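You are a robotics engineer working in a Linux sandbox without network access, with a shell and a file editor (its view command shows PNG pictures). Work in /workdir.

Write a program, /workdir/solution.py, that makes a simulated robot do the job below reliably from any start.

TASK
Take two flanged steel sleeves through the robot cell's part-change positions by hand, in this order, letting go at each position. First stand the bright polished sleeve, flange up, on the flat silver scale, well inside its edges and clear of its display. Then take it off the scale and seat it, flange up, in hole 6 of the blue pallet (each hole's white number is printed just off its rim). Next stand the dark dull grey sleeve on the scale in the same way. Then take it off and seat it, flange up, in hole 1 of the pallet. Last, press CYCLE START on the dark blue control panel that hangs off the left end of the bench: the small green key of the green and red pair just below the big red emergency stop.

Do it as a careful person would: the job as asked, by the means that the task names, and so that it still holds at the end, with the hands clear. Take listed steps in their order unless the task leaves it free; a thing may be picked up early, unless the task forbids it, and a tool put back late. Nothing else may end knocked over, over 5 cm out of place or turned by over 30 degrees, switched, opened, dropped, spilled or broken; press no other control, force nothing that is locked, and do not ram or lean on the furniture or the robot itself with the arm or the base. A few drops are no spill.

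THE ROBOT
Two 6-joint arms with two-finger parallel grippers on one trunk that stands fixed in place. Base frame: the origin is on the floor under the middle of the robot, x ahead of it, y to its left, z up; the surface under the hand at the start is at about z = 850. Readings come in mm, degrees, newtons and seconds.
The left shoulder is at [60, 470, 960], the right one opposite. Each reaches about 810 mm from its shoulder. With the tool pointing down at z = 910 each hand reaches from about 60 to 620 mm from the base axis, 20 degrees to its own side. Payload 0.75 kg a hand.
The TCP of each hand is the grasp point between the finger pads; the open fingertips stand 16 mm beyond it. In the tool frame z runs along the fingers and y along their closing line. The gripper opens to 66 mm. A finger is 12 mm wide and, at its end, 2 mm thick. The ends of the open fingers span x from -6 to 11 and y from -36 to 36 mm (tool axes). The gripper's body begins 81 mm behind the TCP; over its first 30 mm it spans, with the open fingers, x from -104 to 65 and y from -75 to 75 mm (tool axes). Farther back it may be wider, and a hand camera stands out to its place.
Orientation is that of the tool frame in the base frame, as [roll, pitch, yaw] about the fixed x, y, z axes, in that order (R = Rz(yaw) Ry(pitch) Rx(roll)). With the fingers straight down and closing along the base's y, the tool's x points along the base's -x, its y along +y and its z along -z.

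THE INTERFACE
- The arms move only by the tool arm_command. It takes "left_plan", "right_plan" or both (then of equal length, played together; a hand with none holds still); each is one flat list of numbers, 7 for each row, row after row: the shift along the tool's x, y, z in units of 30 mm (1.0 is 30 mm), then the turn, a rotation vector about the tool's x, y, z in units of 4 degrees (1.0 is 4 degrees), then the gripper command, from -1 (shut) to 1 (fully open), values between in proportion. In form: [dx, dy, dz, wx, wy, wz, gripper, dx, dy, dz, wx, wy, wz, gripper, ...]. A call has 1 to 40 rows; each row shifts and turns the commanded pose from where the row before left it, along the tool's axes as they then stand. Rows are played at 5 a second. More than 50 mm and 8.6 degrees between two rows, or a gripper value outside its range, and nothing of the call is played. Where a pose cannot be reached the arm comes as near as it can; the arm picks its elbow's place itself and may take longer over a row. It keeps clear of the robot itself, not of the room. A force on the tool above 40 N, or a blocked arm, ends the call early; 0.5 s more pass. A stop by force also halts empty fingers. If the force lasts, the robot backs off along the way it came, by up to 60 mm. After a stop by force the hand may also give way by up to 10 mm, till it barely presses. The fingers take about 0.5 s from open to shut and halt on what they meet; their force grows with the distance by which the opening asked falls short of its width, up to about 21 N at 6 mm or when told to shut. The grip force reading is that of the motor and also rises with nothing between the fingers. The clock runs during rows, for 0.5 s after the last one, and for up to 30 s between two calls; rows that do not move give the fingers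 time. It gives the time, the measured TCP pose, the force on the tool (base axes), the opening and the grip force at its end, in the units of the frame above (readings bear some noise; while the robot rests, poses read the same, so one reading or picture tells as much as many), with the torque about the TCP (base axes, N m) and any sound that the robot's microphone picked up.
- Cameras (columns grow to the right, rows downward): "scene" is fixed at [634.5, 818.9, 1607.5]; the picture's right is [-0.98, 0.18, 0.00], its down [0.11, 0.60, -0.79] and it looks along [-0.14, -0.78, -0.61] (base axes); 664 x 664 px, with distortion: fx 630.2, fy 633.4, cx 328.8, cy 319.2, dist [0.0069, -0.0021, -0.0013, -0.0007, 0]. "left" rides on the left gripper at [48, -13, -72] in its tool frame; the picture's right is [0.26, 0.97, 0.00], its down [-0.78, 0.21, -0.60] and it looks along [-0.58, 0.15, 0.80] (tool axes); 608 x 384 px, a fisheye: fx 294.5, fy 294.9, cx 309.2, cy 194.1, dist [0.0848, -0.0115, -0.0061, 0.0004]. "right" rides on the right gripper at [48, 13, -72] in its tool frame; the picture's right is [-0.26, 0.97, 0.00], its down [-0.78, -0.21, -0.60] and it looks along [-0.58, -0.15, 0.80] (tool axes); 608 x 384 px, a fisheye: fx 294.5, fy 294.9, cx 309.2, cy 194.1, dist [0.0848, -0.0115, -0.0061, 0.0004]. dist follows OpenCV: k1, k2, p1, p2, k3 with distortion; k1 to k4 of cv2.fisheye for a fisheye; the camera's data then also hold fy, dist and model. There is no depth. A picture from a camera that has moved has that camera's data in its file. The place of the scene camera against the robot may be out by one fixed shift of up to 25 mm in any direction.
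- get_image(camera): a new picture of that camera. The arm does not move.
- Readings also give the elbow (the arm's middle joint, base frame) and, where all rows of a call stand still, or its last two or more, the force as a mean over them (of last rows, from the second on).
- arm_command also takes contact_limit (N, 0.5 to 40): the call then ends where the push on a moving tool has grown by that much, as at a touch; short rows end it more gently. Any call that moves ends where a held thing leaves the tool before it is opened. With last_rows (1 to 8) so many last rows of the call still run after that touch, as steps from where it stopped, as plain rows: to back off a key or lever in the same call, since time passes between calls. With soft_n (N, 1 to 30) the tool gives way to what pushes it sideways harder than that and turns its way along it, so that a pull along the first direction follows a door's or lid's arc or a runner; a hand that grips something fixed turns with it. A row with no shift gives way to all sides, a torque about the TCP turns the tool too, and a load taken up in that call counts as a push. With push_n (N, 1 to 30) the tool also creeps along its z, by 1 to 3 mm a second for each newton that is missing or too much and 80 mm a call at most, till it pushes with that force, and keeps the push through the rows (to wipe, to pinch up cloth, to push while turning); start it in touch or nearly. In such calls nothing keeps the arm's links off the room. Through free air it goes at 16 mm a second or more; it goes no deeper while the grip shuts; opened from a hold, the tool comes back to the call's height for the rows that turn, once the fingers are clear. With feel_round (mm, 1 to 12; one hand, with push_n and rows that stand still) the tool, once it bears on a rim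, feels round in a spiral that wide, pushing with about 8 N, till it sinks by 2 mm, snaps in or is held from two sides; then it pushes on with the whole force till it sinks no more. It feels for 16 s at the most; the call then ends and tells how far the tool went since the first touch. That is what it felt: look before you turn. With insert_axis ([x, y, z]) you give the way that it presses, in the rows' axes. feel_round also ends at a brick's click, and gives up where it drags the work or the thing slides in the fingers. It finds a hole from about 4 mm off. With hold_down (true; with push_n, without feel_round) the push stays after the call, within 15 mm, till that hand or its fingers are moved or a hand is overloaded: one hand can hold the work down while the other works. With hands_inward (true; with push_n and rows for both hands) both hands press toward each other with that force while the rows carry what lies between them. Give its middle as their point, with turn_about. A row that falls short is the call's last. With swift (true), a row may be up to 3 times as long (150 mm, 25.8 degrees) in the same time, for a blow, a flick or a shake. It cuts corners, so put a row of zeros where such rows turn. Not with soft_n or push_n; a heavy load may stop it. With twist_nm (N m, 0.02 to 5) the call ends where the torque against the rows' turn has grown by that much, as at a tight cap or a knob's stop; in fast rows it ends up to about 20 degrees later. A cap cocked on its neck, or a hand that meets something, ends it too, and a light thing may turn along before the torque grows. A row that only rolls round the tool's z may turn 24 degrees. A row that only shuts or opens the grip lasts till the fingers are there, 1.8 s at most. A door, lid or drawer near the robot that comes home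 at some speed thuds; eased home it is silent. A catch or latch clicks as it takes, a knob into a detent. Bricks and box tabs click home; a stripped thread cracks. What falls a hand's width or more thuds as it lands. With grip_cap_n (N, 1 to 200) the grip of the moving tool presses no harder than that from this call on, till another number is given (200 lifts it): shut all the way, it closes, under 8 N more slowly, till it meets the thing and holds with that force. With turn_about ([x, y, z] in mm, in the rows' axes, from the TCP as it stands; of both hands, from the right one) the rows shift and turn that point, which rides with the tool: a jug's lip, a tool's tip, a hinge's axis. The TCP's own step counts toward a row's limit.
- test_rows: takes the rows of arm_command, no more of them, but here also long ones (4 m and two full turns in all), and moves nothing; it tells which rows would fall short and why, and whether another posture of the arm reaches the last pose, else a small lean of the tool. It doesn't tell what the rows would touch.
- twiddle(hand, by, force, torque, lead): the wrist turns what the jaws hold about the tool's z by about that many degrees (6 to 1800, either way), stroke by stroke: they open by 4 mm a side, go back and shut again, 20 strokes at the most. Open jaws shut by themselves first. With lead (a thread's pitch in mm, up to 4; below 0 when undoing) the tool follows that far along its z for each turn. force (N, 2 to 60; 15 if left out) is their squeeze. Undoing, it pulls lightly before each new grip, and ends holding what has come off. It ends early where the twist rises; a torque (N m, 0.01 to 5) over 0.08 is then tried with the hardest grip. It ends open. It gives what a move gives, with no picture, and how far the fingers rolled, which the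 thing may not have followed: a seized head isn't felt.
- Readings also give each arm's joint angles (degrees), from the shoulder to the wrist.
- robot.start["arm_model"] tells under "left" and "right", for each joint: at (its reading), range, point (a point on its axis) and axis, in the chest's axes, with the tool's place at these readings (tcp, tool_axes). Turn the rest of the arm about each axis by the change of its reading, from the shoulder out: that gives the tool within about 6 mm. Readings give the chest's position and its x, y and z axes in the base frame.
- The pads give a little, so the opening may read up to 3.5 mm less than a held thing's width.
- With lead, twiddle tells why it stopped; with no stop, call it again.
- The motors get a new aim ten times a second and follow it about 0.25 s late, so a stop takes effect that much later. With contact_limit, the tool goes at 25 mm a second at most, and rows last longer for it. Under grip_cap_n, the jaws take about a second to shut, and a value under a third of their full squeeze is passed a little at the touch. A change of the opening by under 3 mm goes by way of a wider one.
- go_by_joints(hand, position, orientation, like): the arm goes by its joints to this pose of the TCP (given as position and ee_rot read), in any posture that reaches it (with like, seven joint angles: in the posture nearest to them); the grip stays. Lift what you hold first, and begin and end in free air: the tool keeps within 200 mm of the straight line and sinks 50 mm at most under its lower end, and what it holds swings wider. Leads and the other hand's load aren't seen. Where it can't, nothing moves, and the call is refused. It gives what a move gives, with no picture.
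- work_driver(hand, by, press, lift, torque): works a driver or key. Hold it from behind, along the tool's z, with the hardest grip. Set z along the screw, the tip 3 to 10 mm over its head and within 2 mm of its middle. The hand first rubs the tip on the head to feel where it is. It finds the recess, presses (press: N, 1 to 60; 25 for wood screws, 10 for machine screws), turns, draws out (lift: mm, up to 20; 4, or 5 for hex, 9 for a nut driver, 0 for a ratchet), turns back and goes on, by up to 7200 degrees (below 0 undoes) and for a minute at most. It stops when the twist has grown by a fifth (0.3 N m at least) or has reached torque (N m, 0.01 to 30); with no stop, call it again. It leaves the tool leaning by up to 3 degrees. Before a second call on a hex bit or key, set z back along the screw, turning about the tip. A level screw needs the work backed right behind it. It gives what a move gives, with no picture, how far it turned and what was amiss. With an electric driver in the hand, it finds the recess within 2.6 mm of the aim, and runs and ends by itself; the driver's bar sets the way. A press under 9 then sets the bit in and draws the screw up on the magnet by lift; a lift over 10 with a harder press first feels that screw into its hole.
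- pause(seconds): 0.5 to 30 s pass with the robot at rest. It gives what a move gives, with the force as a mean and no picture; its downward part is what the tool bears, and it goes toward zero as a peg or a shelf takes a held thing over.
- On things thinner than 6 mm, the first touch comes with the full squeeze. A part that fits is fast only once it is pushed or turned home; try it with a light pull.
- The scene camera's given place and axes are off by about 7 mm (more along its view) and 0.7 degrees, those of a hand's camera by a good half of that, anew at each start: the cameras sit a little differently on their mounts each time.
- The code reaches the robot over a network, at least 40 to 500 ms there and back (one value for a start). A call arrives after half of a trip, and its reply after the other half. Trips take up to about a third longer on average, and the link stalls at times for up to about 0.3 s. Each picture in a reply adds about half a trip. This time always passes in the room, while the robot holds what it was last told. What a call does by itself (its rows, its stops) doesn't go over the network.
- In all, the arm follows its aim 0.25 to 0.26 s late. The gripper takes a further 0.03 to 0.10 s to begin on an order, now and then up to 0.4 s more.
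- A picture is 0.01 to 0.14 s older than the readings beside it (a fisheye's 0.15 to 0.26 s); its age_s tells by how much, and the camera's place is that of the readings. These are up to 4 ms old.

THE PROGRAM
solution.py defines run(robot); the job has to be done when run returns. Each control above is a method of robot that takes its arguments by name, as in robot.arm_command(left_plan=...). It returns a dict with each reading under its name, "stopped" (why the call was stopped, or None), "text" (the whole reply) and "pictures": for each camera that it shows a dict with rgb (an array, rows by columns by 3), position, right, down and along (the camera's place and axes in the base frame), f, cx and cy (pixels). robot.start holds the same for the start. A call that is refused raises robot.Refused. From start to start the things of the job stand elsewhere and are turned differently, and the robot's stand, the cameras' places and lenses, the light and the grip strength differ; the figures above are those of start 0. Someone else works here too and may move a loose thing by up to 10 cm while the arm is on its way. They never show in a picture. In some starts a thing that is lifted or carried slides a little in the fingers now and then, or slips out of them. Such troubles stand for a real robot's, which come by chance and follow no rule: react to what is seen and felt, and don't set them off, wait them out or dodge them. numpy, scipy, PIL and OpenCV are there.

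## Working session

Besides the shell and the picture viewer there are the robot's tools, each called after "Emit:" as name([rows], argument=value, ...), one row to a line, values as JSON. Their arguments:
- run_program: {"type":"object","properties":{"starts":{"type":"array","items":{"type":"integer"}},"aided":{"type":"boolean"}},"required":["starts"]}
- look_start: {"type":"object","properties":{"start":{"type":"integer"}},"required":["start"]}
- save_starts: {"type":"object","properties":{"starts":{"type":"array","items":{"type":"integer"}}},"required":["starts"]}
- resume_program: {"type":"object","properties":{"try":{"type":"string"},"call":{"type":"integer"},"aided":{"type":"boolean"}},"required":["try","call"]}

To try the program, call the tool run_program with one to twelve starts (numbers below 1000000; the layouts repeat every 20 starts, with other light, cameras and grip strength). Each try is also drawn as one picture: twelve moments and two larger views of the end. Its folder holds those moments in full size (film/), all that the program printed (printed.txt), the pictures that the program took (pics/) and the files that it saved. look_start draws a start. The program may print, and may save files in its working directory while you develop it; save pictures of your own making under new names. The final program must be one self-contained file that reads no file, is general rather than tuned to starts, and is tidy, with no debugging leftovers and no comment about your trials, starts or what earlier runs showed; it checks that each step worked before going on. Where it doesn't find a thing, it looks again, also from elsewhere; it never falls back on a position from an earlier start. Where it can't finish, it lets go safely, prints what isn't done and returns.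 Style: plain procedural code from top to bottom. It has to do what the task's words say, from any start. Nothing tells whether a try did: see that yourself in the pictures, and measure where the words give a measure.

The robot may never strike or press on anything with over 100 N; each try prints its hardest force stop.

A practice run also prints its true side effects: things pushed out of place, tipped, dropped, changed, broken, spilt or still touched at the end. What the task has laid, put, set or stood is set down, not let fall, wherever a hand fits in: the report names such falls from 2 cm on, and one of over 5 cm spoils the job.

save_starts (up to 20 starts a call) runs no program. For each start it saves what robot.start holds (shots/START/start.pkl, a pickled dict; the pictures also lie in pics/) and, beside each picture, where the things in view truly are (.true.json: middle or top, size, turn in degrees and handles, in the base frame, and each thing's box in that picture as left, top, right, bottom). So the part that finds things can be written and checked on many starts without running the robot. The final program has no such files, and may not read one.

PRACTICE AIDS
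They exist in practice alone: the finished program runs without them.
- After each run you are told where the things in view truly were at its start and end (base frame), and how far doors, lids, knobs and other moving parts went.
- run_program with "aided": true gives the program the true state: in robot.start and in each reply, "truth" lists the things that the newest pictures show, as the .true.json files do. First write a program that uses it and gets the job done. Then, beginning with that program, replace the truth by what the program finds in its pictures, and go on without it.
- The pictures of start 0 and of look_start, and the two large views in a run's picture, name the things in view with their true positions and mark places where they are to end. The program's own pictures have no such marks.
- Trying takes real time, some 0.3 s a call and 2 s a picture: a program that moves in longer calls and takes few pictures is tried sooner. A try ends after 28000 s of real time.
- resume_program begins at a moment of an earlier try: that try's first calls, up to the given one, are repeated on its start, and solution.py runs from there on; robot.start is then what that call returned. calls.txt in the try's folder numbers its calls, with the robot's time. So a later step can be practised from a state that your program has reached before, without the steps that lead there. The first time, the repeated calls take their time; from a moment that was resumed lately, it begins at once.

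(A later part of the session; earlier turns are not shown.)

```bash
cd /workdir && sed -n 420,898p dev/job.py
```

```text
    """Takes the loaded hand through the poses, aiming above them by as much as the arm sags now."""
    sag, droop = (arm["aim_p"][2] - arm["p"][2]) * UP, arm["R"].T @ arm["twist"] @ arm["aim_R"]
    return not steer(arm, [(p + sag, arm["twist"].T @ R @ droop) for p, R in poses], speed) and holding(arm)


def carry(cell, arm, name, spot):
    """Lifts the sleeve over what lies on its way and takes it to above spot. Tells whether it got there."""
    for attempt in range(3):
        way = np.linspace(arm["p"], spot, 30) * LEVEL
        tops = [spot * LEVEL + (cell["pallet"]["p"][2] + CLEARANCE + SLEEVE_HEIGHT) * UP]
        for other in others(cell, name):
            near = way[np.linalg.norm(way - other * LEVEL, axis=1) < 72]
            if len(near):
                tops.insert(0, near[-1] + (other[2] + CLEARANCE + SLEEVE_HEIGHT) * UP)
        poses = [carrying_pose(arm, top) for top in tops]
        if lift(arm, poses[0][0][2] - arm["p"][2]) and carry_to(arm, poses, 14.0 - 4 * attempt):
            dbg("carried", arm["p"], "lag", arm["p"] - arm["aim_p"], arm["opening"], "reach", np.linalg.norm(wrist_of(arm, arm["p"], arm["twist"].T @ arm["R"])))  # DBG
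            return True
    return False


def sight_place(cell, arm, name, place, spread=8):
    """Looks at the held sleeve and at the place below it. Tells whether both were seen."""
    view = look(arm)
    top, axes = held_pose(arm, view)
    seen = (view["p"] - top) @ axes[:, 2] > 6 and sight_held(arm, view)
    hide_sleeve(view, *held_pose(arm, view))
    for other in others(cell, name):
        hide_sleeve(view, other, np.eye(3))
    return align(cell, arm, view, place, spread=spread) and seen


def set_down(cell, arm, name, place, spot):
    """Stands or seats the held sleeve at spot. Tells whether it has got there."""
    depth = HOLE_DEPTH if place in HOLES else 0.0
    hovers = ((20, 1.0), (9, 1.0), (7, 0.8)) if depth else ((12, 2.0),)
    for outward, sideways in SETTING_OFFSETS:
        goal = spot + turn(heading_of(spot - arm["shoulder"]) * UP) @ [outward, sideways, 0]
        for gap, exactness in hovers:
            if not holding(arm) or not (sight_place(cell, arm, name, place) or place == "pallet"):
                return False
            settle(arm, *carrying_pose(arm, goal + (depth + gap) * UP), exactness, 4.0, tries=6)
        short = lower(arm, *carrying_pose(arm, goal))
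        dbg("short", short)  # DBG
        if abs(short) < (7 if depth else 11) and holding(arm):
            cell["sleeves"][name], cell["set_at"][name] = spot, place
            return True
        lift(arm, depth + CLEARANCE - short)
    return False


def resting_spot(cell, arm, name, places):
    """The first of the places that has room for a sleeve, and a good spot on it near the arm."""
    place = next(place for place in places if spots_at(cell, name, place))
    costs = [(np.linalg.norm(spot - arm["shoulder"]) + 8 * cost, spot) for spot, cost in spots_at(cell, name, place)]
    return place, min(costs, key=lambda entry: entry[0])[1]


def move_sleeve(cell, name, goals):
    """One move of a sleeve toward the first of its goals. Tells whether it ended where it was meant to."""
    hand, tilt, spot, place = plan_move(cell, name, goals)
    arm = use(cell, hand)
    nearer = slid_nearer(cell, arm, name)
    if nearer is not None:
        spot, place = nearer, "bench"
    if not grasp(cell, arm, name, tilt):
        return False
    cell["set_at"][name] = None
    if place == "bench":
        placed = slide(cell, arm, name, spot)
    else:
        placed = carry(cell, arm, name, spot) and set_down(cell, arm, name, place, spot)
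    if not holding(arm):
        cell["sleeves"][name] = arm["p"]
    elif not placed:
        cell["mishaps"].append((hand, place))
        haven, rest = resting_spot(cell, arm, name, ("pallet", "scale"))
        dbg("PUT BACK", rest)  # DBG
        if not (carry(cell, arm, name, rest) and set_down(cell, arm, name, haven, rest)):
            lower(arm, arm["p"], arm["R"], 150.0)
    nudge(arm, 4 * UP)
    let_go(arm)
    placed = placed and sight_sleeve(cell, arm, name, 14)
    dbg("NOW", name, placed, cell["sleeves"][name], place_of(cell, cell["sleeves"][name]))  # DBG
    return placed and place_of(cell, cell["sleeves"][name]) == place


# A sleeve on its side rests on its flange and its foot: the lean of its axis, and the height of its top's middle.
LYING_TILT, LYING_HEIGHT = 76.0, 31.0
# The same for a sleeve that leans with its foot in a hole.
LEANING = ((16.0, 53.0), (28.0, 44.0), (39.0, 35.0), (50.0, 31.0), (61.0, 31.0))
# The angles between the fingers and a fallen sleeve's axis at which it can be stood up, or else turned round.
ERECTING_TILTS, TURNING_TILTS = range(28, 45, 4), range(52, 125, 8)
# Points on the fingers and on the front of the gripper's body, in the tool's frame.
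FINGER_POINTS = np.linspace((4, 36, 16), (16, 48, -20), 4)
HAND_POINTS = np.vstack([FINGER_POINTS, FINGER_POINTS * [1, -1, 1],
                         [[x, y, -81] for x in (65, 10, -45, -104) for y in (-75, -25, 25, 75)]])


def ground_under(cell, points):
    """The height of the bench, the scale or the pallet at each point."""
    heights = np.full(len(points), bench_height(cell))
    for thing, half in ((cell["scale"], SCALE_HALF), (cell["pallet"], PALLET_HALF)):
        heights[(np.abs((points - thing["p"]) @ thing["R"])[:, :2] < half + 5).all(1)] = thing["p"][2]
    return heights


def headroom(cell, name, points):
    """How far the points stay from the ground, from the other sleeve and from the fixture behind the scale."""
    behind_scale = points[:, 0] - cell["scale"]["p"][0] - SCALE_HALF[0]
    over_fixture = points[:, 2] - bench_height(cell) - FIXTURE_HEIGHT - FIXTURE_RISE * behind_scale
    gaps = [points[:, 2] - ground_under(cell, points),
            np.max([-behind_scale, points[:, 1] - FIXTURE_LEFT, over_fixture], 0)]
    for other in others(cell, name):
        beside = np.linalg.norm((points - other) * LEVEL, axis=1) - FLANGE_RADIUS - 8
        gaps.append(np.maximum(beside, points[:, 2] - other[2]))
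    return np.min(gaps)


def changed_places(cell, overview):
    """Where the scene camera shows something of a sleeve's size that differs from its first picture."""
    change = np.log((overview["rgb"] + 20) / (cell["first_picture"] + 20))
    change = np.clip(np.abs(change - np.median(change, (0, 1))).max(2) - 0.06, 0, 0.3)
    image, _, grid = top_view(overview, change, cell["pallet"]["p"] + [60, -100, 10], 280, 5.0)
    score = cv2.GaussianBlur(image, (0, 0), 4) - 0.7 * cv2.GaussianBlur(image, (0, 0), 14)
    return [grid[row, column] for value, row, column in peaks(score, 8, 13) if value > 0.06]


def fallen_poses(cell, place):
    """How a fallen sleeve may lie or lean in a hole near a place: groups of tops, each with its axes."""
    headings = [turn(heading * UP) for heading in range(0, 360, 12)]
    poses = []
    for tile in level_grid(48, 48):
        tops = place + tile + level_grid(22, 4)
        tops[:, 2] = ground_under(cell, tops) + LYING_HEIGHT
        poses += [(tops, R @ turn([0, LYING_TILT, 0])) for R in headings]
    for hole in HOLES.values():
        feet = cell["pallet"]["p"] + cell["pallet"]["R"] @ hole + level_grid(12, 4)
        for tilt, height in LEANING * int(np.linalg.norm(feet.mean(0) - place) < 75):
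            top = np.array([SLEEVE_HEIGHT * np.sin(np.radians(tilt)), 0, height])
            poses += [(feet + R @ top, R @ turn([0, tilt, 0])) for R in headings]
    return poses


def sight_fallen(view, fallen, spread):
    """The pose of a fallen sleeve, seen anew within about spread mm of where it was, or None."""
    tops = fallen["p"] + level_grid(spread, 4)
    fit = find_sleeve(view, [(tops + rise * spread * UP, turn(swing * spread * UP) @ fallen["R"])
                             for rise in (-0.4, 0, 0.4) for swing in (-0.3, 0, 0.3)])
    return fit if well_seen(fit, 0.45, 60) else None


def wrist_angles(arm, p, R):
    """How far the wrist has to bend, and the tool to roll about the fingers, for a pose."""
    wrist = wrist_of(arm, p, R)
    dip = np.degrees(np.arccos(min(np.linalg.norm(wrist) / STRAIGHT_ARM, 1.0)))
    forearm = turn(dip * unit(np.cross(UP, wrist))) @ unit(wrist)
    hinge = np.cross(forearm, R[:, 2]) @ R
    return np.degrees([np.arccos(forearm @ R[:, 2]), np.arctan2(hinge[0], hinge[1])])


def picking_pose(fallen, tilt, roll):
    """The tool's pose that would lean by tilt if the sleeve stood, rolled about the sleeve's axis."""
    axis = fallen["R"][:, 2]
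    R = turn(roll * axis) @ tool_axes(heading_of(axis), tilt - np.degrees(np.arccos(axis[2])))
    return grasp_pose(fallen["p"], R, axis), R


def picking_cost(cell, arm, name, fallen, tilt, roll):
    p, R = picking_pose(fallen, tilt, roll)
    reach = np.linalg.norm(wrist_of(arm, p + 40 * UP, R))
    if R[2, 2] > -0.5 or reach > EASY_REACH:
        return np.inf
    room = headroom(cell, name, HAND_POINTS @ R.T + p)
    bends, spins = np.abs([wrist_angles(arm, p + rise * UP, R) for rise in (0, 90)]).T
    if room < 1 or bends.min() < 15 or bends.max() > 121 or spins.max() > 163:
        return np.inf
    cost = 0.1 * spins.max() + 20 * abs(R[2, 1]) + 4 * max(8 - room, 0) + max(reach - LOADED_REACH, 0)
    cost += abs(tilt - 36) if tilt in ERECTING_TILTS else 35 + 0.2 * tilt
    return cost + 30 * cell["picks"].count((arm["hand"], tilt in ERECTING_TILTS))


def easiest_pick(cell, name, fallen, hands, tilts):
    """Cost, hand, tilt and roll of the easiest way to take hold of a fallen sleeve."""
    return min((picking_cost(cell, cell["arms"][hand], name, fallen, tilt, roll), hand, tilt, roll)
               for hand in hands for tilt in tilts for roll in range(0, 360, 6))


def look_for_fallen(cell, name, overview):
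    """The pose of a fallen sleeve that a hand can get at, with the hand, tilt and roll for that; or None."""
    last_known = cell["sleeves"][name] * LEVEL + (cell["pallet"]["p"][2] + 10) * UP
    fits = []
    for place in [last_known] + changed_places(cell, overview):
        view = look_at(arm_for(cell, place), place, 150, 5.0)
        for other in others(cell, name):
            hide_sleeve(view, other, np.eye(3))
        fits.append(find_sleeve(view, fallen_poses(cell, place)))
        if well_seen(fits[-1], 0.62, 150):
            break
    for fit in sorted((fit for fit in fits if well_seen(fit, 0.5, 80)), key=lambda fit: -fit["match"]):
        fallen = sight_fallen(look_at(arm_for(cell, fit["p"]), fit["p"], 70, 25.0), fit, 16)
        if fallen is not None:
            cost, *picking = easiest_pick(cell, name, fallen, SIDE, [*ERECTING_TILTS, *TURNING_TILTS])
            dbg("EVENT fallen", picking, cost, fallen["p"], heading_of(fallen["R"][:, 2]), np.degrees(np.arccos(fallen["R"][2, 2])))  # DBG
            if np.isfinite(cost):
                return fallen, *picking
    return None


def roll_tool(arm, degrees):
    """Rolls the tool about the fingers."""
    return steer(arm, [(arm["aim_p"], arm["aim_R"] @ turn(part * degrees * UP)) for part in (0.5, 1.0)], 15.0)


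def grasp_fallen(arm, fallen, tilt, roll):
    """Takes hold of a fallen sleeve by its flange. Tells whether it is held."""
    p, R = picking_pose(fallen, tilt, roll)
    above = p - 75 * R[:, 2] + 30 * UP
    spin = wrist_angles(arm, above, R)[1]
    if go_over(arm, above, R @ turn(-spin * UP)) or roll_tool(arm, spin):
        return False
    for spread, back in ((28, 48), (8, 30), (4, 0)):
        seen = sight_fallen(look(arm), fallen, spread)
        if seen is None and back > 40:
            return False
        fallen = seen or fallen
        p, R = picking_pose(fallen, tilt, roll)
        settle(arm, p - back * R[:, 2], R, 1.0 + spread / 10, 1.5 + spread / 5)
    return close_on(arm, fallen["p"], fallen["R"], R)


def spin_of(arm):
    return wrist_angles(arm, arm["aim_p"], arm["aim_R"])[1]


def erect(cell, arm, name, place, spot):
    """Turns the held sleeve upright and stands it at spot. Tells whether it stands."""
    if not carry_to(arm, [carrying_pose(arm, spot * LEVEL + swinging_height(cell))], 10.0):
        return False
    sight_place(cell, arm, name, place, 16)
    settle(arm, *carrying_pose(arm, spot + 25 * UP), 3.0, 6.0)
    return set_down(cell, arm, name, place, spot)


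def laying_pose(cell, arm, name, spot, tilt):
    """The tool's pose that lays the held sleeve at spot, headed so that it can be stood up from there."""
    plans = []
    for heading in range(0, 360, 15):
        top = spot + turn(heading * UP) @ [25, 0, LYING_HEIGHT - SLEEVE_HEIGHT]
        lying = dict(p=top, R=turn(heading * UP) @ turn([0, LYING_TILT, 0]))
        cost, _, _, roll = easiest_pick(cell, name, lying, [arm["hand"]], [tilt])
        if np.isfinite(cost):
            cost += easiest_pick(cell, name, lying, SIDE, ERECTING_TILTS)[0]
        plans.append((cost, picking_pose(lying, tilt, roll)))
    cost, pose = min(plans, key=lambda plan: plan[0])
    dbg("EVENT laying", cost, 15 * int(np.argmin([plan[0] for plan in plans])))  # DBG
    return pose if np.isfinite(cost) else None


def lay_down(cell, arm, name, place, spot, tilt):
    """Turns the held sleeve round and lays it at spot. Tells whether it lies there."""
    pose = laying_pose(cell, arm, name, spot, tilt)
    if pose is None:
        return False
    p, R = pose
    spin = wrist_angles(arm, p + 50 * UP, R)[1]
    if not carry_to(arm, [(p + 50 * UP, R @ turn(-spin * UP))], 10.0) or roll_tool(arm, spin):
        return False
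    sight_place(cell, arm, name, place, 16)
    settle(arm, p + 22 * UP, R, 3.0, 6.0, 2.0)
    return abs(lower(arm, p, R, 25.0)) < 20


def swinging_height(cell):
    """At this height a sleeve can be turned any way without touching the other one."""
    return (cell["pallet"]["p"][2] + 2 * SLEEVE_HEIGHT) * UP


def rescue(cell, name, fallen, hand, tilt, roll):
    """Picks up a fallen sleeve and stands it, or lays it the other way round, on the pallet or on the scale."""
    arm = use(cell, hand)
    cell["sleeves"][name] = fallen["p"]
    if grasp_fallen(arm, fallen, tilt, roll):
        place, spot = resting_spot(cell, arm, name, ("pallet", "scale") if hand == "left" else ("scale", "pallet"))
        aside = (0.7 * arm["p"] + 0.3 * spot) * LEVEL + swinging_height(cell)
        placed = lift(arm, 40) and carry_to(arm, [(aside, arm["R"] @ turn(-0.3 * spin_of(arm) * UP))], 10.0)
        if placed:
            roll_tool(arm, -spin_of(arm))
            if tilt in ERECTING_TILTS:
                placed = erect(cell, arm, name, place, spot)
            else:
                placed = lay_down(cell, arm, name, place, spot, tilt)
        if not placed:
            lower(arm, arm["p"], arm["R"], 150.0)
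        dbg_truth(arm)  # DBG
        dbg("EVENT placed", placed)  # DBG
        cell["sleeves"][name] = spot if placed else arm["p"]
        nudge(arm, 4 * UP)
        let_go(arm)
    cell["picks"].append((hand, tilt in ERECTING_TILTS))
    roll_tool(arm, -spin_of(arm))
    travel(arm, [(arm["p"] + 15 * UP, leaning(arm, arm["p"], LEAST_TILT))], 15.0)


def survey(cell):
    """Finds the pallet, the scale and both sleeves, and stands up a sleeve that has fallen over."""
    known, cell["picks"] = dict(cell["sleeves"]), []
    for _ in range(8):
        for arm in cell["arms"].values():
            park(arm)
        overview = scene_view(cell)
        cell.setdefault("first_picture", overview["rgb"])
        survey_pallet(cell, overview)
        tops = standing_sleeves(cell, overview)
        if len(tops) == 2:
            cell["sleeves"] = name_sleeves(tops, known)
            return
        if tops and known:
            standing, name = sorted(known, key=lambda name: np.linalg.norm(tops[0] - known[name]))
            cell["sleeves"][standing] = tops[0]
            found = look_for_fallen(cell, name, overview)
            if found is not None:
                rescue(cell, name, *found)
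    raise Unfinished("a sleeve was found neither standing nor lying where a hand can pick it up")


def bring(cell, name, goals):
    for _ in range(10):
        if place_of(cell, cell["sleeves"][name]) == cell["set_at"].get(name) == goals[0]:
            return
        if not move_sleeve(cell, name, goals):
            survey(cell)
    raise Unfinished(f"the {name} sleeve did not get to its place")


def check_seats(cell):
    """Looks whether both sleeves still sit in their holes, and seats again one that does not."""
    for _ in range(3):
        arm, seated = use(cell, "left"), []
        for name, hole in SEATS.items():
            hover(arm, cell["sleeves"][name], 80, 15.0)
            seated.append(sight_sleeve(cell, arm, name, 22) and place_of(cell, cell["sleeves"][name]) == hole)
        if all(seated):
            return
        survey(cell)
        for name, hole in SEATS.items():
            bring(cell, name, (hole,))
    raise Unfinished("the sleeves were not both seen in their holes")


FINGERTIP = np.array([4.0, 0.0, 15.5])
# How far the wrist may be sent from the shoulder to reach the panel.
PRESSING_LIMIT = 600.0
# The key is at the end of its travel when it pushes back harder than this.
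KEY_HOME_FORCE = 5.0


def look_for_key(arm):
    set_grip(arm, 1.0)
    for side, height, heading in ((-50, 130, -12), (-130, 130, -25), (0, 130, 10), (-50, 200, -12), (-50, 70, -12)):
        swing_to(arm, arm["shoulder"] + [450, side, height], tool_axes(heading, 88))
        key = find_key(look(arm))
        dbg("key", fs(key))  # DBG
        if well_seen(key, 0.7, 70):
            return key
    raise Unfinished("the CYCLE START key was not found")


def pressing_axes(arm, key):
    """Fingers square to the panel, or turned from that toward the arm's own line as far as the reach demands."""
    square = tool_axes(heading_of(key["R"][:, 0]), 90)
    line = key["p"] - arm["shoulder"]
    swing = turn_of(tool_axes(heading_of(line), 90 + np.degrees(np.arcsin(unit(line)[2]))) @ square.T)
    for part in np.linspace(0, 1, 11):
        R = turn(part * swing) @ square
        if np.linalg.norm(wrist_of(arm, key["p"] - R @ FINGERTIP, arm["twist"].T @ R)) < EASY_REACH:
            break
    return R


def sight_key(arm, key):
    """The key's pose, seen anew from close by, or None."""
    view = look(arm)
    starts = [key["p"]] + [p for p, _ in key_pairs(view) if np.linalg.norm(p - key["p"]) < 40]
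    fit = clearest(fit_key(view, p, key["R"], close=True) for p in starts)
    dbg("   key", fs(fit), "off", fit["p"] - key["p"])  # DBG
    red, green, _ = sample(view["rgb"], project(view, upright_ring(fit["p"], 1, 12)[0])).mean(0)
    return dict(p=fit["p"], R=key["R"]) if well_seen(fit, 0.6, 40) and green > red else None


def advance(arm, goal, R, step):
    """Takes the tool along its fingers as far as goal, steering onto the line through it, and ends early at a click.

    Steady steps keep each joint turning one way, so that its friction does not make the tool hunt. On the stretched
    arm that friction can trip the force stop, so a stop counts only if the tool has got no farther since the last."""
    left_at_stop = np.inf
    for _ in range(40):
        off, lead = (goal - arm["p"]) @ R, (arm["aim_p"] - arm["p"]) @ R
        dbg("    advance", off, "lag", (arm["p"] - arm["aim_p"]) @ R, arm["force"] @ R)  # DBG
        if off[2] < 1:
            return True
        stopped = nudge(arm, R @ [*np.clip(0.7 * off[:2], -2 * step, 2 * step), step], 0.5 * turn_to(arm, R))
        left = (goal - arm["p"]) @ R[:, 2]
        if arm["clicked"] or stopped and left > left_at_stop - 0.3:
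            break
        if stopped:
            left_at_stop = left
            nudge(arm, R @ (lead * LEVEL))
    return False


def press_key(arm, key):
    """One approach to the key with the shut fingers. Tells whether it clicked."""
    R = pressing_axes(arm, key)
    arm["grip"] = -1.0
    travel(arm, [(key["p"] - R @ (FINGERTIP + [0, 0, gap]) + rise * UP, R) for gap, rise in ((170, 15), (120, 0))])
    for gap, step in ((70, 12.0), (32, 7.0), (7, 4.0)):
        key = sight_key(arm, key)
        if key is None or not advance(arm, key["p"] - R @ (FINGERTIP + [0, 0, gap]), R, step):
            return False
    if np.hypot(*((key["p"] - arm["p"]) @ R - FINGERTIP)[:2]) > 4.5:
        return False
    friction = arm["force"]
    advance(arm, key["p"] - R @ (FINGERTIP - [0, 0, 7]), R, 1.6)
    if not arm["clicked"]:
        return False
    for _ in range(3):
        if (friction - arm["force"]) @ R[:, 2] > KEY_HOME_FORCE or nudge(arm, 0.8 * R[:, 2]):
            break
    return True


def press_cycle_start(cell):
    arm = use(cell, "left")
    park(arm)
    arm["limit"] = PRESSING_LIMIT
    for _ in range(5):
        clicked = press_key(arm, look_for_key(arm))
        dbg("clicked", clicked)  # DBG
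        nudge(arm, -25 * arm["R"][:, 2])
        for _ in range(4):
            if not nudge(arm, -110 * arm["R"][:, 2], speed=15.0):
                break
        if clicked:
            return
    raise Unfinished("CYCLE START did not click")


def clear_hands(cell):
    """Sets down whatever is still held and takes both hands away from the work."""
    for arm in cell["arms"].values():
        try:
            if arm["held"] is not None and holding(arm):
                lower(arm, arm["p"], arm["R"], 150.0)
            if arm["held"] is not None:
                let_go(arm)
            park(arm)
        except cell["robot"].Refused as reason:
            print(f"The {arm['hand']} hand could not be taken away: {reason}")


def run(robot):
    cell = dict(robot=robot, arms={hand: make_arm(robot, hand) for hand in SIDE}, scene_shift=np.zeros(3),
                sleeves={}, set_at={}, mishaps=[])
    to_do = [step for name, hole in SEATS.items()
             for step in (f"stand the {name} sleeve on the scale", f"seat the {name} sleeve in hole {hole}")]
    to_do += ["check both seats", "press CYCLE START"]
    try:
        survey(cell)
        for name, hole in SEATS.items():
            for goals in (("scale", hole), (hole,)):
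                bring(cell, name, goals)
                to_do.pop(0)
        for step in (check_seats, press_cycle_start):
            step(cell)
            to_do.pop(0)
    except (Unfinished, robot.Refused) as reason:
        print(f"Stopped, because {reason}. Not done: {'; '.join(to_do)}.")
    clear_hands(cell)
```

```bash
cd /workdir && cat dev/mot.py dev/vis3.py dev/t32.py
```

```text
WRIST_TO_TCP = 200.0
# Distances from shoulder to wrist. On an arm that is nearly straight, the joints' friction reads as a
# large force on the tool, and the more so under load.
STRAIGHT_ARM, ARM_LIMIT, EASY_REACH, LOADED_LIMIT, LOADED_REACH = 606.0, 590.0, 575.0, 552.0, 522.0
GRASP_POINT = np.array([3.0, 0.0, 2.0])
LEVEL = np.array([1.0, 1.0, 0.0])


class Unfinished(Exception):
    pass


def tool_axes(heading, tilt):
    """The fingers lean from straight down by tilt toward heading, and close on a level line."""
    return turn([0, 0, heading]) @ turn([0, -tilt, 0]) @ np.diag([-1.0, 1.0, -1.0])


def righting(axis):
    """The smallest turn that makes axis point up."""
    normal = np.cross(axis, UP)
    return turn(np.degrees(np.arctan2(np.linalg.norm(normal), axis[2])) * unit(normal + 1e-12))


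def take_readings(arm, reply):
    hand = arm["hand"]
    arm["p"] = np.array(reply[hand + "_position"], float) + arm["shift"]
    arm["R"] = arm["twist"] @ Rotation.from_euler("xyz", reply[hand + "_ee_rot"], degrees=True).as_matrix()
    arm["opening"], arm["joints"] = reply[hand + "_grip_width"], reply[hand + "_joint angles"]
    arm["force"] = np.array(reply[hand + "_wrist_force"], float)
    arm["clicked"] = any(line.startswith("heard") and "click" in line for line in reply["text"].splitlines())


def make_arm(robot, hand):
    """twist and shift turn the motors' readings into the pose that the camera shows; aim is the commanded pose."""
    start = robot.start
    arm = dict(robot=robot, hand=hand, twist=np.eye(3), shift=np.zeros(3), grip=1.0, held=None, parked=True,
               limit=ARM_LIMIT, shoulder=np.add(start["arm_model"][hand]["point"][1], start["chest position"]))
    take_readings(arm, start)
    arm["aim_p"], arm["aim_R"] = arm["p"], arm["R"]
    arm["mount"] = calibrate_camera(hand, start["pictures"][hand])
    return arm


def wrist_of(arm, p, motor_R):
    return p - WRIST_TO_TCP * motor_R[:, 2] - arm["shoulder"]


def within_reach(arm, p, motor_R):
    """The nearest place to p, at its height, that leaves the elbow a little bent."""
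    wrist = wrist_of(arm, p, motor_R)
    excess = np.hypot(*wrist[:2]) - np.sqrt(max(arm["limit"] ** 2 - wrist[2] ** 2, 1.0))
    return p - max(excess, 0.0) * unit(wrist * LEVEL)


def facing(arm, p, R):
    """R turned about the vertical so that the wrist need not bend sideways to hold it at p."""
    outward = unit((p - arm["shoulder"]) * LEVEL)
    sideways = arm["twist"] @ np.cross(UP, outward)
    R = turn((heading_of(sideways) - heading_of(R[:, 1])) * UP) @ R
    lean, off = R[:, 2] @ outward, R[:, 2] @ sideways
    return turn(-np.degrees(off * lean / (lean ** 2 + 0.03)) * UP) @ R


def leaning(arm, p, tilt):
    return facing(arm, p, tool_axes(0, tilt))


def tilt_to_reach(arm, p, reach=EASY_REACH):
    """How far the fingers have to lean outward for the tool to get to p."""
    tilts = np.arange(0.0, 76.0)
    wrist = wrist_of(arm, p, np.zeros((3, 3)))
    outward = unit(wrist * LEVEL)
    fingers = np.outer(np.sin(np.radians(tilts)), outward) - np.outer(np.cos(np.radians(tilts)), UP)
    reached = np.linalg.norm(wrist - WRIST_TO_TCP * fingers @ arm["twist"], axis=1) < reach
    return tilts[reached.argmax()] if reached.any() else np.inf


def halted(arm, reason):
    """After a stop, the commanded pose is where the tool has got to."""
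    if reason:
        dbg("STOPPED", reason[:90], arm["p"], arm["force"])  # DBG
        arm["aim_p"], arm["aim_R"] = arm["p"], arm["twist"].T @ arm["R"]
    return reason


def go_by_joints(arm, p, motor_R):
    """Commands a pose by way of the joints, which also passes where the wrist is straight. Tells what stopped it."""
    like = [*arm["joints"][:4], 0.0, arm["joints"][5], 0.0]
    angles = Rotation.from_matrix(motor_R).as_euler("xyz", degrees=True)
    try:
        reply = arm["robot"].go_by_joints(hand=arm["hand"], position=(p - arm["shift"]).tolist(),
                                          orientation=angles.tolist(), like=like)
    except arm["robot"].Refused as reason:
        return halted(arm, f"refused: {reason}")
    take_readings(arm, reply)
    dbg_call(arm, reply, p, motor_R)  # DBG
    arm["aim_p"], arm["aim_R"] = p, motor_R
    return halted(arm, reply["stopped"])


def rows_to(arm, goal_p, goal_R, speed):
    """Rows that ease the commanded pose to a goal, at most speed mm a row, and the place where they end."""
    rows, p, R = [], arm["aim_p"], arm["aim_R"]
    way, swing = goal_p - p, turn_of(R.T @ goal_R)
    count = int(np.ceil(1.3 * max(np.linalg.norm(way) / speed, np.linalg.norm(swing) / min(5, speed / 3), 0.1)))
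    for t in np.linspace(0, 1, count + 1)[1:]:
        t -= 0.6 * np.sin(2 * np.pi * t) / (2 * np.pi)
        next_R = arm["aim_R"] @ turn(t * swing)
        next_p = within_reach(arm, arm["aim_p"] + t * way, next_R)
        rows.append([*(R.T @ (next_p - p) / 30), *(turn_of(R.T @ next_R) / 4), arm["grip"]])
        p, R = next_p, next_R
    return rows, p


def steer(arm, poses, speed, still=1):
    """Leads the commanded pose through the poses. Tells what stopped it, if anything."""
    for goal_p, goal_R in poses:
        rows, end = rows_to(arm, goal_p, goal_R, speed)
        rows += [[0, 0, 0, 0, 0, 0, arm["grip"]]] * still
        for first in range(0, len(rows), 40):
            plan = [float(value) for row in rows[first:first + 40] for value in row]
            reply = arm["robot"].arm_command(**{arm["hand"] + "_plan": plan})
            take_readings(arm, reply)
            dbg_call(arm, reply, end, goal_R)  # DBG
            fell_short = "out of reach" in reply["text"]
            if fell_short: dbg("SHORT", reply["stopped"], [l for l in reply["text"].splitlines() if "out of reach" in l], arm["joints"])  # DBG
            stopped = halted(arm, reply["stopped"]) or fell_short and go_by_joints(arm, end, goal_R)
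            if stopped:
                return stopped
            if fell_short:
                break
        arm["aim_p"], arm["aim_R"] = end, goal_R
    return None


def travel(arm, poses, speed=25.0):
    """A move through free air; the aim lies above the poses by as much as the arm sags."""
    arm["parked"] = False
    return steer(arm, [(p + 9 * UP, arm["twist"].T @ R) for p, R in poses], speed)


def turned_aim(arm, swing):
    return arm["twist"].T @ turn(swing) @ arm["twist"] @ arm["aim_R"]


def nudge(arm, shift, swing=(0, 0, 0), speed=6.0):
    return steer(arm, [(arm["aim_p"] + shift, turned_aim(arm, swing))], speed)


def turn_to(arm, R):
    return turn_of(R @ arm["R"].T)


def settle(arm, p, R, level=0.8, height=1.5, angle=0.8, tries=8):
    """Corrects the aim till the readings are at the pose, coming from above, since a shoulder that has to rise again
    sticks. Tells whether they got there."""
    for attempt in range(tries + 1):
        shift, swing = p - arm["p"], turn_to(arm, R)
        if np.hypot(*shift[:2]) < level and abs(shift[2]) < height and np.linalg.norm(swing) < angle:
            dbg("   settled", attempt, shift, "lag", arm["p"] - arm["aim_p"])  # DBG
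            return True
        if attempt == tries or nudge(arm, shift + min(8.0, 0.2 * np.linalg.norm(shift)) * UP, swing):
            dbg("   NOT settled", shift, swing, "lag", arm["p"] - arm["aim_p"])  # DBG
            return False


def go_over(arm, p, R):
    """Takes the empty hand to a pose, crossing the bench high enough to pass over what stands on it."""
    height = max(p[2], BENCH_Z + 150)
    rise = [(arm["p"] * LEVEL + height * UP, arm["R"])] if arm["p"][2] < height - 20 else []
    if np.linalg.norm((p - arm["p"]) * LEVEL) < 60:
        return travel(arm, [(p, R)])
    return travel(arm, rise + [(p * LEVEL + height * UP, R), (p, R)])


def swing_to(arm, p, R):
    """Takes the empty hand through free air to a pose for which the wrist has to bend the other way."""
    arm["parked"] = False
    return go_by_joints(arm, p + 9 * UP, arm["twist"].T @ R)


def park(arm):
    if not arm["parked"]:
        for move in (go_over, go_over, swing_to) if arm["R"][2, 2] < -0.3 else (swing_to, swing_to):
            if not move(arm, arm["shoulder"] + [240, 0, 190], tool_axes(0, 0)):
                break
        arm["parked"] = True


def set_grip(arm, value):
    arm["grip"] = value
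    return steer(arm, [(arm["aim_p"], arm["aim_R"])], 6.0, still=2)


def look(arm):
    hand = arm["hand"]
    picture = arm["robot"].get_image(camera=hand)["pictures"][hand]
    dbg_look(arm)  # DBG
    return hand_view(hand, picture, arm["mount"], arm["opening"], arm["twist"], arm["shift"])


def hover(arm, p, distance, tilt=10.0):
    """Takes the hand to where its camera sees p between the fingers, about distance mm beyond them."""
    for tilt in np.arange(tilt, 60, 5):
        R = leaning(arm, p, tilt)
        place = p - R @ [-0.15 * distance, 0, distance]
        if tilt_to_reach(arm, place) <= tilt:
            break
    go_over(arm, place, R)


def look_at(arm, p, distance, tilt=10.0):
    hover(arm, p, distance, tilt)
    return look(arm)


def correct_twist(arm, view, correction, fits):
    """Turns the arm's idea of its tool, and with it the view and what was found in it."""
    arm["twist"], arm["R"] = correction @ arm["twist"], correction @ arm["R"]
    view["tool_R"] = correction @ view["tool_R"]
    for pose in [view] + fits:
        pose["p"], pose["R"] = view["tool_p"] + correction @ (pose["p"] - view["tool_p"]), correction @ pose["R"]


def correct_shift(arm, view, shift):
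    for pose, keys in ((arm, ("shift", "p", "aim_p", "shoulder")), (view, ("p", "tool_p"))):
        for key in keys:
            pose[key] = pose[key] + shift


# A whole sleeve as its radius at depths below the flange's top, and its circular edges as radius and depth.
PROFILE = ((0.0, 12.0, 12.1, 17.0, 22.0, SLEEVE_HEIGHT),
           (FLANGE_RADIUS, FLANGE_RADIUS, 20.0, 20.0, BODY_RADIUS, BODY_RADIUS))
SLEEVE_EDGES = ((28.8, 0.3), (28.8, 11.8), (20.0, 12.1), (17.3, 61.7), (19.9, 0.0), (10.9, 0.0), (10.9, 62.0))


def sleeve_model(view, p, R, spacing=2.0):
    """The edges and the outline of a sleeve in any pose that show from this view."""
    toward = (view["p"] - p) @ R
    parts = [ring(radius, int(6.3 * radius / spacing), -depth) for radius, depth in SLEEVE_EDGES]
    for radius, first, last in ((FLANGE_RADIUS, 1.0, 11.0), (BODY_RADIUS, 23.0, 60.0)):
        for side in (1, -1):
            angle = np.arctan2(toward[1], toward[0]) + side * np.arccos(min(radius / np.hypot(*toward[:2]), 1.0))
            rim = radius * np.array([np.cos(angle), np.sin(angle), 0])
            parts.append(segment(rim - first * UP, rim - last * UP, int(1.5 * (last - first) / spacing)))
    points, tangents = joined(parts)
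    rays = points[:, None] + unit(toward - points)[:, None] * np.geomspace(2, 70, 14)[:, None]
    hidden = (np.hypot(rays[..., 0], rays[..., 1]) < np.interp(-rays[..., 2], *PROFILE, left=0, right=0) - 0.3).any(1)
    return points[~hidden], tangents[~hidden], np.zeros((~hidden).sum())


def fit_sleeve(view, p, R, slack=(6, 6, 4, 5, 5, 8)):
    """Pose of the top face of a sleeve that may lean or lie, starting from one that is a little off."""
    pixels_per_mm = view["f"] / np.linalg.norm(p - view["p"])
    for distances in ((4, 3, 2), (1.5, 1, 1)):
        reaches = [max(2, mm * pixels_per_mm) for mm in distances]
        fit = fit_edges(view, view["rgb"], sleeve_model(view, p, R), p, R, slack, reaches, 5)
        p, R = fit["p"], fit["R"]
    return fit


def grain_maps(view, blur):
    """Which way the picture's edges run, as cosine and sine of the doubled angle, and where the view is free."""
    image = np.log(view["rgb"] + 20)
    gx, gy = (cv2.Sobel(image, cv2.CV_32F, *order, scale=0.125) for order in ((1, 0), (0, 1)))
    weight = view["free"] / ((gx * gx + gy * gy).mean(2) + 0.015 ** 2)
    maps = np.stack([(gx * gx - gy * gy).mean(2) * weight, (2 * gx * gy).mean(2) * weight, view["free"]], -1)
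    return np.pad(cv2.GaussianBlur(maps, (0, 0), blur), ((1, 1), (1, 1), (0, 0)))


def likeness(view, maps, tops, R, spacing):
    """For a sleeve at each of the tops, how well the picture follows its sides, its rims and its streaks of light."""
    p = tops.mean(0)
    points, tangents, _ = sleeve_model(view, p, R, spacing)
    sides = np.abs(tangents[:, 2]) > 0.5
    rims = [turn((heading_of((view["p"] - p) @ R) + angle) * UP) @ [BODY_RADIUS, 0, 0] for angle in (-45, -15, 15, 45)]
    streaks = joined([segment(rim - 28 * UP, rim - 58 * UP, 5) for rim in rims])
    scores = []
    for model in ((points[sides], tangents[sides]), (points[~sides], tangents[~sides]), streaks):
        x, y = outline(view, model, p, R)[1].T
        column, row = np.moveaxis(project(view, model[0] @ R.T + tops[:, None]).round().astype(int) + 1, -1, 0)
        even, odd, free = np.moveaxis(maps[row.clip(0, len(maps) - 1), column.clip(0, maps.shape[1] - 1)], -1, 0)
        scores.append((even * (x * x - y * y) + odd * 2 * x * y).sum(1) / np.maximum(free.sum(1), 0.7 * len(x) + 1))
    return np.array(scores)


def find_sleeve(view, guesses):
    """What is most like a sleeve near the guesses (groups of tops, each with axes), or None if none is in view."""
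    guesses = [(tops, R) for tops, R in guesses if sample(view["free"], project(view, tops)).mean() > 0.3]
    if not guesses:
        return None
    distance = np.median([np.linalg.norm(tops[0] - view["p"]) for tops, _ in guesses])
    coarse, fine = grain_maps(view, 1.2 * view["f"] / distance), grain_maps(view, 0.5)
    candidates = []
    for tops, R in guesses:
        parts = likeness(view, coarse, tops, R, 5.0)
        score = parts.min(0) + parts[1] + 0.3 * parts[0]
        candidates.append((score.max(), tops[score.argmax()], R))
    fits = [fit_sleeve(view, p, R) for _, p, R in sorted(candidates, key=lambda candidate: -candidate[0])[:25]]
    for fit in fits:
        fit["match"] = fit["share"] + likeness(view, fine, fit["p"][None], fit["R"], 2.0).min()
    dbg("   sleeve", fs(max(fits, key=lambda fit: fit["match"] * min(fit["seen"], 150))))  # DBG
    return max(fits, key=lambda fit: fit["match"] * min(fit["seen"], 150))
import sys; sys.path.insert(0,'/workdir/dev')
from rv import *
import numpy as np,time
g=load(); globals().update({k:g[k] for k in ('turn','turn_of','find_sleeve','fit_flange','level_grid','UP','project','sleeve_model','fs','FLANGE_THICKNESS','fit_sleeve')})
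ims=[]
for d,n in [('runs/035_start208',24),('runs/035_start208',25),('runs/035_start208',110),('runs/035_start208',111),('runs/031_start5014',30),('runs/031_start5012',10)]:
    v=view(g,d,n)
    while v['held'] is None: n+=1; v=view(g,d,n)
    p,R=v['tool_p']+v['tool_R']@v['held'][0],v['tool_R']@v['held'][1]
    t=time.time()
    guesses=[]
    for a in range(-24,25,6):
        S=turn(a*v['tool_R'][:,1]); top=p+6*(S@R[:,2]-R[:,2])
        guesses+=[(top+level_grid(6,3)+z*UP,S@R) for z in (-6,-3,0,3)]
    f=find_sleeve(v,guesses)
    print(n,'above %.0f'%((v['p']-p)@R[:,2]),'sh %.2f n %d m %.2f'%(f['share'],f['seen'],f['match']),'dp',(f['p']-p)@v['tool_R'],'dR',turn_of(f['R']@R.T)@v['tool_R'],'tilt %.0f'%np.degrees(np.arccos(f['R'][2,2])),'%.1fs'%(time.time()-t))
    im=cv2.imread(v['file'])
    for x,y in project(v,sleeve_model(v,f['p'],f['R'],3.0)[0]@f['R'].T+f['p']): cv2.circle(im,(int(round(x)),int(round(y))),1,(0,0,255),-1)
    ims.append(im[:280,130:490])
sheet(ims,'/workdir/dev/z.png',3)
```

```bash
cd /workdir && cat dev/kf.py && ls runs | tail -50 | tr '\n' ' ' && python3 dev/kf.py runs/02[5-9]* runs/03* 2>&1 | cut -c1-260 | tail -40
```

```text
import sys,pickle,numpy as np
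np.set_printoptions(precision=1,suppress=True)
for d in sys.argv[1:]:
    C=pickle.load(open(d+'/calls.pkl','rb')); L=open(d+'/log.txt').read().split('\n')
    n=max(i for i,l in enumerate(L) if l.startswith('clicked'))
    k=max(i for i,c in enumerate(C) if c['line']<=n)
    z=C[k]['aim_R'][:,2]; p0=C[k]['p']
    def cl(i):
        return sum(l.count('click') for l in L[C[i]['line']:C[i+1]['line']] if l.startswith('SOUND'))
    print(d[-12:],' | '.join('%.1f F%.0f%s%s'%((C[i]['p']-p0)@z,C[i]['F']@z,'c'*cl(i),'!' if C[i]['stopped'] else '') for i in range(k-6,k+2)))
025_start127 025_start128 025_start129 025_start130 025_start131 025_start132 025_start134 026_start142 026_start147 026_start151 026_start167 026_start187 026_start207 027_start5000 027_start5001 027_start5002 027_start5003 027_start5004 027_start5005 027_start5013 027_start5015 027_start5016 027_start5017 028_start5000 029_start200 029_start201 029_start204 030_start5006 030_start5007 030_start5008 030_start5009 030_start5010 030_start5011 030_start5012 030_start5014 030_start5018 030_start5019 031_start5006 031_start5012 031_start5014 032_start5014 033_start5014 034_start208 034_start213 034_start221 034_start230 035_start208 035_start213 035_start221 035_start234 025_start126 -12.5 F-28 | -8.5 F-29 | -4.3 F-30 | -3.4 F-30 | -1.2 F-31c | -1.1 F-29 | 0.0 F11! | -24.0 F31cccc
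025_start127 -11.4 F-22 | -8.0 F-36 | -3.8 F-35 | -2.3 F-37 | -0.2 F-7cc! | -0.2 F-7 | 0.0 F-8! | -24.3 F33ccc
025_start128 -19.7 F-25 | -15.4 F-25 | -11.8 F-24 | -8.2 F-24 | -2.9 F-22 | -2.0 F-25 | 0.0 F-29c | -20.6 F28cccc
025_start129 -17.2 F-22 | -13.4 F-21 | -9.2 F-21 | -4.0 F-21 | -2.9 F-21 | -2.2 F-22 | 0.0 F-29c | -18.2 F23cccc
025_start130 -12.2 F-24 | -7.6 F-23 | -6.0 F-21 | -3.8 F-21 | -2.1 F-23 | -0.7 F-23c | 0.0 F-34 | -20.3 F28cccc
025_start131 -10.1 F-27 | -6.3 F-29 | -4.3 F-28 | -2.4 F-29 | -0.9 F-30c | -0.7 F-30 | 0.0 F4c! | -24.6 F28cccc
025_start132 -12.4 F-19 | -8.3 F-19 | -4.8 F-21 | -2.4 F-20 | -1.4 F-20 | -0.2 F-25c | 0.0 F-27 | -16.9 F23cccc
025_start134 -10.2 F-20 | -6.1 F-20 | -4.5 F-21 | -3.2 F-20 | -1.6 F-17 | -1.0 F-23c | 0.0 F-28 | -16.4 F22cccc
026_start142 -16.9 F-22 | -12.0 F-21 | -9.0 F-21 | -4.3 F-19 | -2.4 F-20 | -0.3 F-23c | 0.0 F-28 | -19.4 F26cccc
026_start147 -16.3 F-32 | -12.4 F-33 | -8.1 F-35 | -4.0 F-33 | -1.8 F-36 | -0.7 F-37c | 0.0 F-4c! | -24.2 F35cccc
026_start151 -15.8 F-15 | -11.4 F-13 | -7.5 F-12 | -5.2 F-12 | -3.9 F-12 | -1.9 F-13 | 0.0 F-20c | -0.5 F-13cccc!
026_start167 -14.5 F-20 | -11.2 F-20 | -6.3 F-17 | -4.7 F-17 | -2.1 F-11 | -1.2 F-15c | 0.0 F-24 | -20.6 F27cccc
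026_start187 -17.2 F-23 | -13.2 F-21 | -8.6 F-20 | -5.6 F-15 | -3.2 F-16 | -1.3 F-16 | 0.0 F-20c | -19.2 F24cccc
026_start207 -16.2 F-26 | -12.4 F-27 | -7.7 F-22 | -3.7 F-21 | -2.4 F-21 | -0.9 F-18c | 0.0 F-31 | -21.6 F30cccc
Traceback (most recent call last):
  File "/workdir/dev/kf.py", line 4, in <module>
    C=pickle.load(open(d+'/calls.pkl','rb')); L=open(d+'/log.txt').read().split('\n')
                  ~~~~^^^^^^^^^^^^^^^^^^^^^
FileNotFoundError: [Errno 2] No such file or directory: 'runs/027_start5000/calls.pkl'
```

```bash
cd /workdir && ls dev/exp* && cat dev/exp8.py && cat dev/dbg.py
```

```text
dev/exp1.py
dev/exp10.py
dev/exp11.py
dev/exp12.py
dev/exp2.py
dev/exp3.py
dev/exp4.py
dev/exp5.py
dev/exp6.py
dev/exp7.py
dev/exp8.py
dev/exp9.py


def pressing_axes(arm, key):
    square = tool_axes(heading_of(key["R"][:, 0]), 90)
    line = key["p"] - arm["shoulder"]
    swing = turn_of(tool_axes(heading_of(line), 90 + np.degrees(np.arcsin(unit(line)[2]))) @ square.T)
    want = (591, 594)[int(abs(arm["robot"].start["pictures"]["scene"]["position"][0]) * 10) % 2]
    for part in np.linspace(0, 1, 21):
        R = turn(part * swing) @ square
        d = np.linalg.norm(wrist_of(arm, key["p"] - R @ FINGERTIP, arm["twist"].T @ R))
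        if d < want - 8:
            break
    dbg("EVENT part", part, d)
    return R


def run(robot):
    cell = dict(robot=robot, arms={hand: make_arm(robot, hand) for hand in SIDE}, scene_shift=np.zeros(3), sleeves={}, mishaps=[], set_at={})
    survey_pallet(cell, scene_view(cell))
    try:
        press_cycle_start(cell)
    except Unfinished as e:
        print(e)
    clear_hands(cell)


np.set_printoptions(suppress=True, precision=1, linewidth=200)  # DBG
LOG = []  # DBG
def dbg(*a):  # DBG
    LOG.append(" ".join("%.2f" % x if isinstance(x, (float, np.floating)) else str(x) for x in a))  # DBG
    open("log.txt", "w").write("\n".join(LOG) + "\n")  # DBG
LOOKS = []  # DBG
def dbg_look(arm):  # DBG
    import pickle  # DBG
    LOOKS.append({k: arm[k] for k in ("hand", "mount", "opening", "twist", "shift", "held")})  # DBG
    pickle.dump(LOOKS, open("looks.pkl", "wb"))  # DBG
    dbg("  [look %d %s]" % (len(LOOKS) - 1, arm["hand"]))  # DBG
def fs(f):  # DBG
    return "None" if f is None else "%s %s sh %.2f n %d" % (f["p"], turn_of(f["R"]), f["share"], f["seen"]) + "".join(" %s %.3f" % (k, f[k]) for k in ("rings", "match", "display", "shine") if k in f)  # DBG
CALLS = []  # DBG
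def dbg_call(arm, reply, p, R):  # DBG
    import pickle  # DBG
    arm["text"] = reply["text"]  # DBG
    h = arm["hand"]  # DBG
    CALLS.append(dict(hand=h, q=reply[h + "_joint angles"], F=arm["force"], held=arm["held"] is not None, p=arm["p"] - arm["shift"], aim=p - arm["shift"], aim_R=R, t=reply["time"], stopped=reply["stopped"], line=len(LOG)))  # DBG
    pickle.dump(CALLS, open("calls.pkl", "wb"))  # DBG
    for l in reply["text"].splitlines():  # DBG
        if any(w in l.lower() for w in ("sound", "heard", "click", "thud")): dbg("SOUND", l[:200])  # DBG
def dbg_truth(arm):  # DBG
    if "truth" in arm["robot"].start:  # DBG
        t = [(t["name"][0], t["centre"], t["tilt"]) for t in arm["robot"].get_image(camera="scene")["truth"] if "sleeve" in t["name"]]  # DBG
        dbg("EVENT  true", t, "tool tilt", np.degrees(np.arccos(-arm["R"][2, 2])), "open", arm["opening"])  # DBG
```

```bash
cd /workdir && python3 dev/kf.py runs/031_start5006 runs/031_start5012 2>&1 | cut -c1-260; tail -22 runs/030_start5006/calls.txt | cut -c1-200; ls runs/030_start5006; sed -n 1,60p dev/mot.py | head -0; grep -n "advance\|clicked\|SOUND" runs/031_start5006/log.txt | tail -22 | cut -c1-200
```

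```text
31_start5006 -16.1 F-28 | -12.3 F-29 | -7.9 F-29 | -4.2 F-29 | -2.4 F-30 | -0.9 F-32c | 0.0 F-4! | -24.0 F27cccc
Traceback (most recent call last):
  File "/workdir/dev/kf.py", line 5, in <module>
    n=max(i for i,l in enumerate(L) if l.startswith('clicked'))
ValueError: max() iterable argument is empty
318 492.9 s arm_command
319 494.2 s arm_command
320 495.6 s arm_command
321 495.7 s get_image
322 497.0 s arm_command
323 498.2 s arm_command
324 499.4 s arm_command
325 500.6 s arm_command
326 501.8 s arm_command
327 501.9 s get_image
328 503.0 s arm_command
329 504.0 s arm_command
330 504.9 s arm_command
331 506.1 s arm_command
332 507.0 s arm_command
333 508.0 s arm_command
334 509.0 s arm_command
335 510.0 s arm_command
336 511.0 s arm_command
337 512.9 s arm_command
338 515.7 s arm_command
339 519.4 s go_by_joints
calls.txt
film
film.png
pics
printed.txt
solution.py
297:    advance [ 1.2  0.2 33.9] lag [ 9.7 -1.  -3.8] [ -3.4  -0.8 -17.7]
298:    advance [ 0.3  0.4 21.4] lag [ 9.7 -1.4 -3.3] [ -3.7  -0.6 -19.9]
299:    advance [-0.7  0.1  8.3] lag [10.5 -1.4 -2.2] [ -4.4   0.  -20.3]
300:    advance [-1.  -0.3 -3.2] lag [11.3 -1.  -2.7] [ -4.4  -1.1 -21.5]
303:    advance [ 1.7 -0.5 33.5] lag [11.3 -1.  -2.7] [ -4.4  -1.1 -21.5]
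304:    advance [ 0.7 -0.9 26.3] lag [11.1 -0.2 -2.5] [ -3.8   1.5 -22.8]
305:    advance [ 0.1 -0.3 19.3] lag [11.2 -0.2 -2.5] [ -3.9   0.5 -23. ]
306:    advance [-0.8  0.4 12.3] lag [12.  -0.7 -2.5] [ -3.1   0.3 -24.3]
307:    advance [-1.1  0.9  5.1] lag [12.9 -1.5 -2.3] [ -3.8   0.4 -25.2]
308:    advance [ 0.7  0.6 -2. ] lag [11.9 -1.8 -2.2] [ -3.5  -1.  -26.1]
311:    advance [ 2.4 -0.4 22.1] lag [11.9 -1.8 -2.2] [ -3.5  -1.  -26.1]
312:    advance [ 0.3 -2.2 17.9] lag [12.3  0.3 -2. ] [ -4.2  -0.1 -25.7]
313:    advance [-0.3 -2.3 13.6] lag [12.7  1.9 -1.7] [ -3.6   0.6 -26.8]
314:    advance [-0.1 -0.3  9.7] lag [12.7  1.5 -1.8] [ -4.3  -1.7 -27.4]
315:    advance [-0.9 -0.7  5.9] lag [13.6  2.2 -2. ] [ -3.9  -0.8 -28.6]
316:    advance [ 0.7 -0.1  1.5] lag [12.6  2.1 -1.5] [ -4.6  -1.8 -28.5]
317:    advance [ 0.1  0.3 -2.3] lag [12.8  1.8 -1.7] [ -5.   -1.5 -28.9]
318:    advance [ 0.1  0.3 11.7] lag [12.8  1.8 -1.7] [ -5.   -1.5 -28.9]
319:    advance [0.1 0.3 9.9] lag [12.7  1.6 -1.6] [ -5.6  -2.9 -30. ]
320:SOUND heard: click
322:clicked True
323:SOUND heard: click, click, click, click
```

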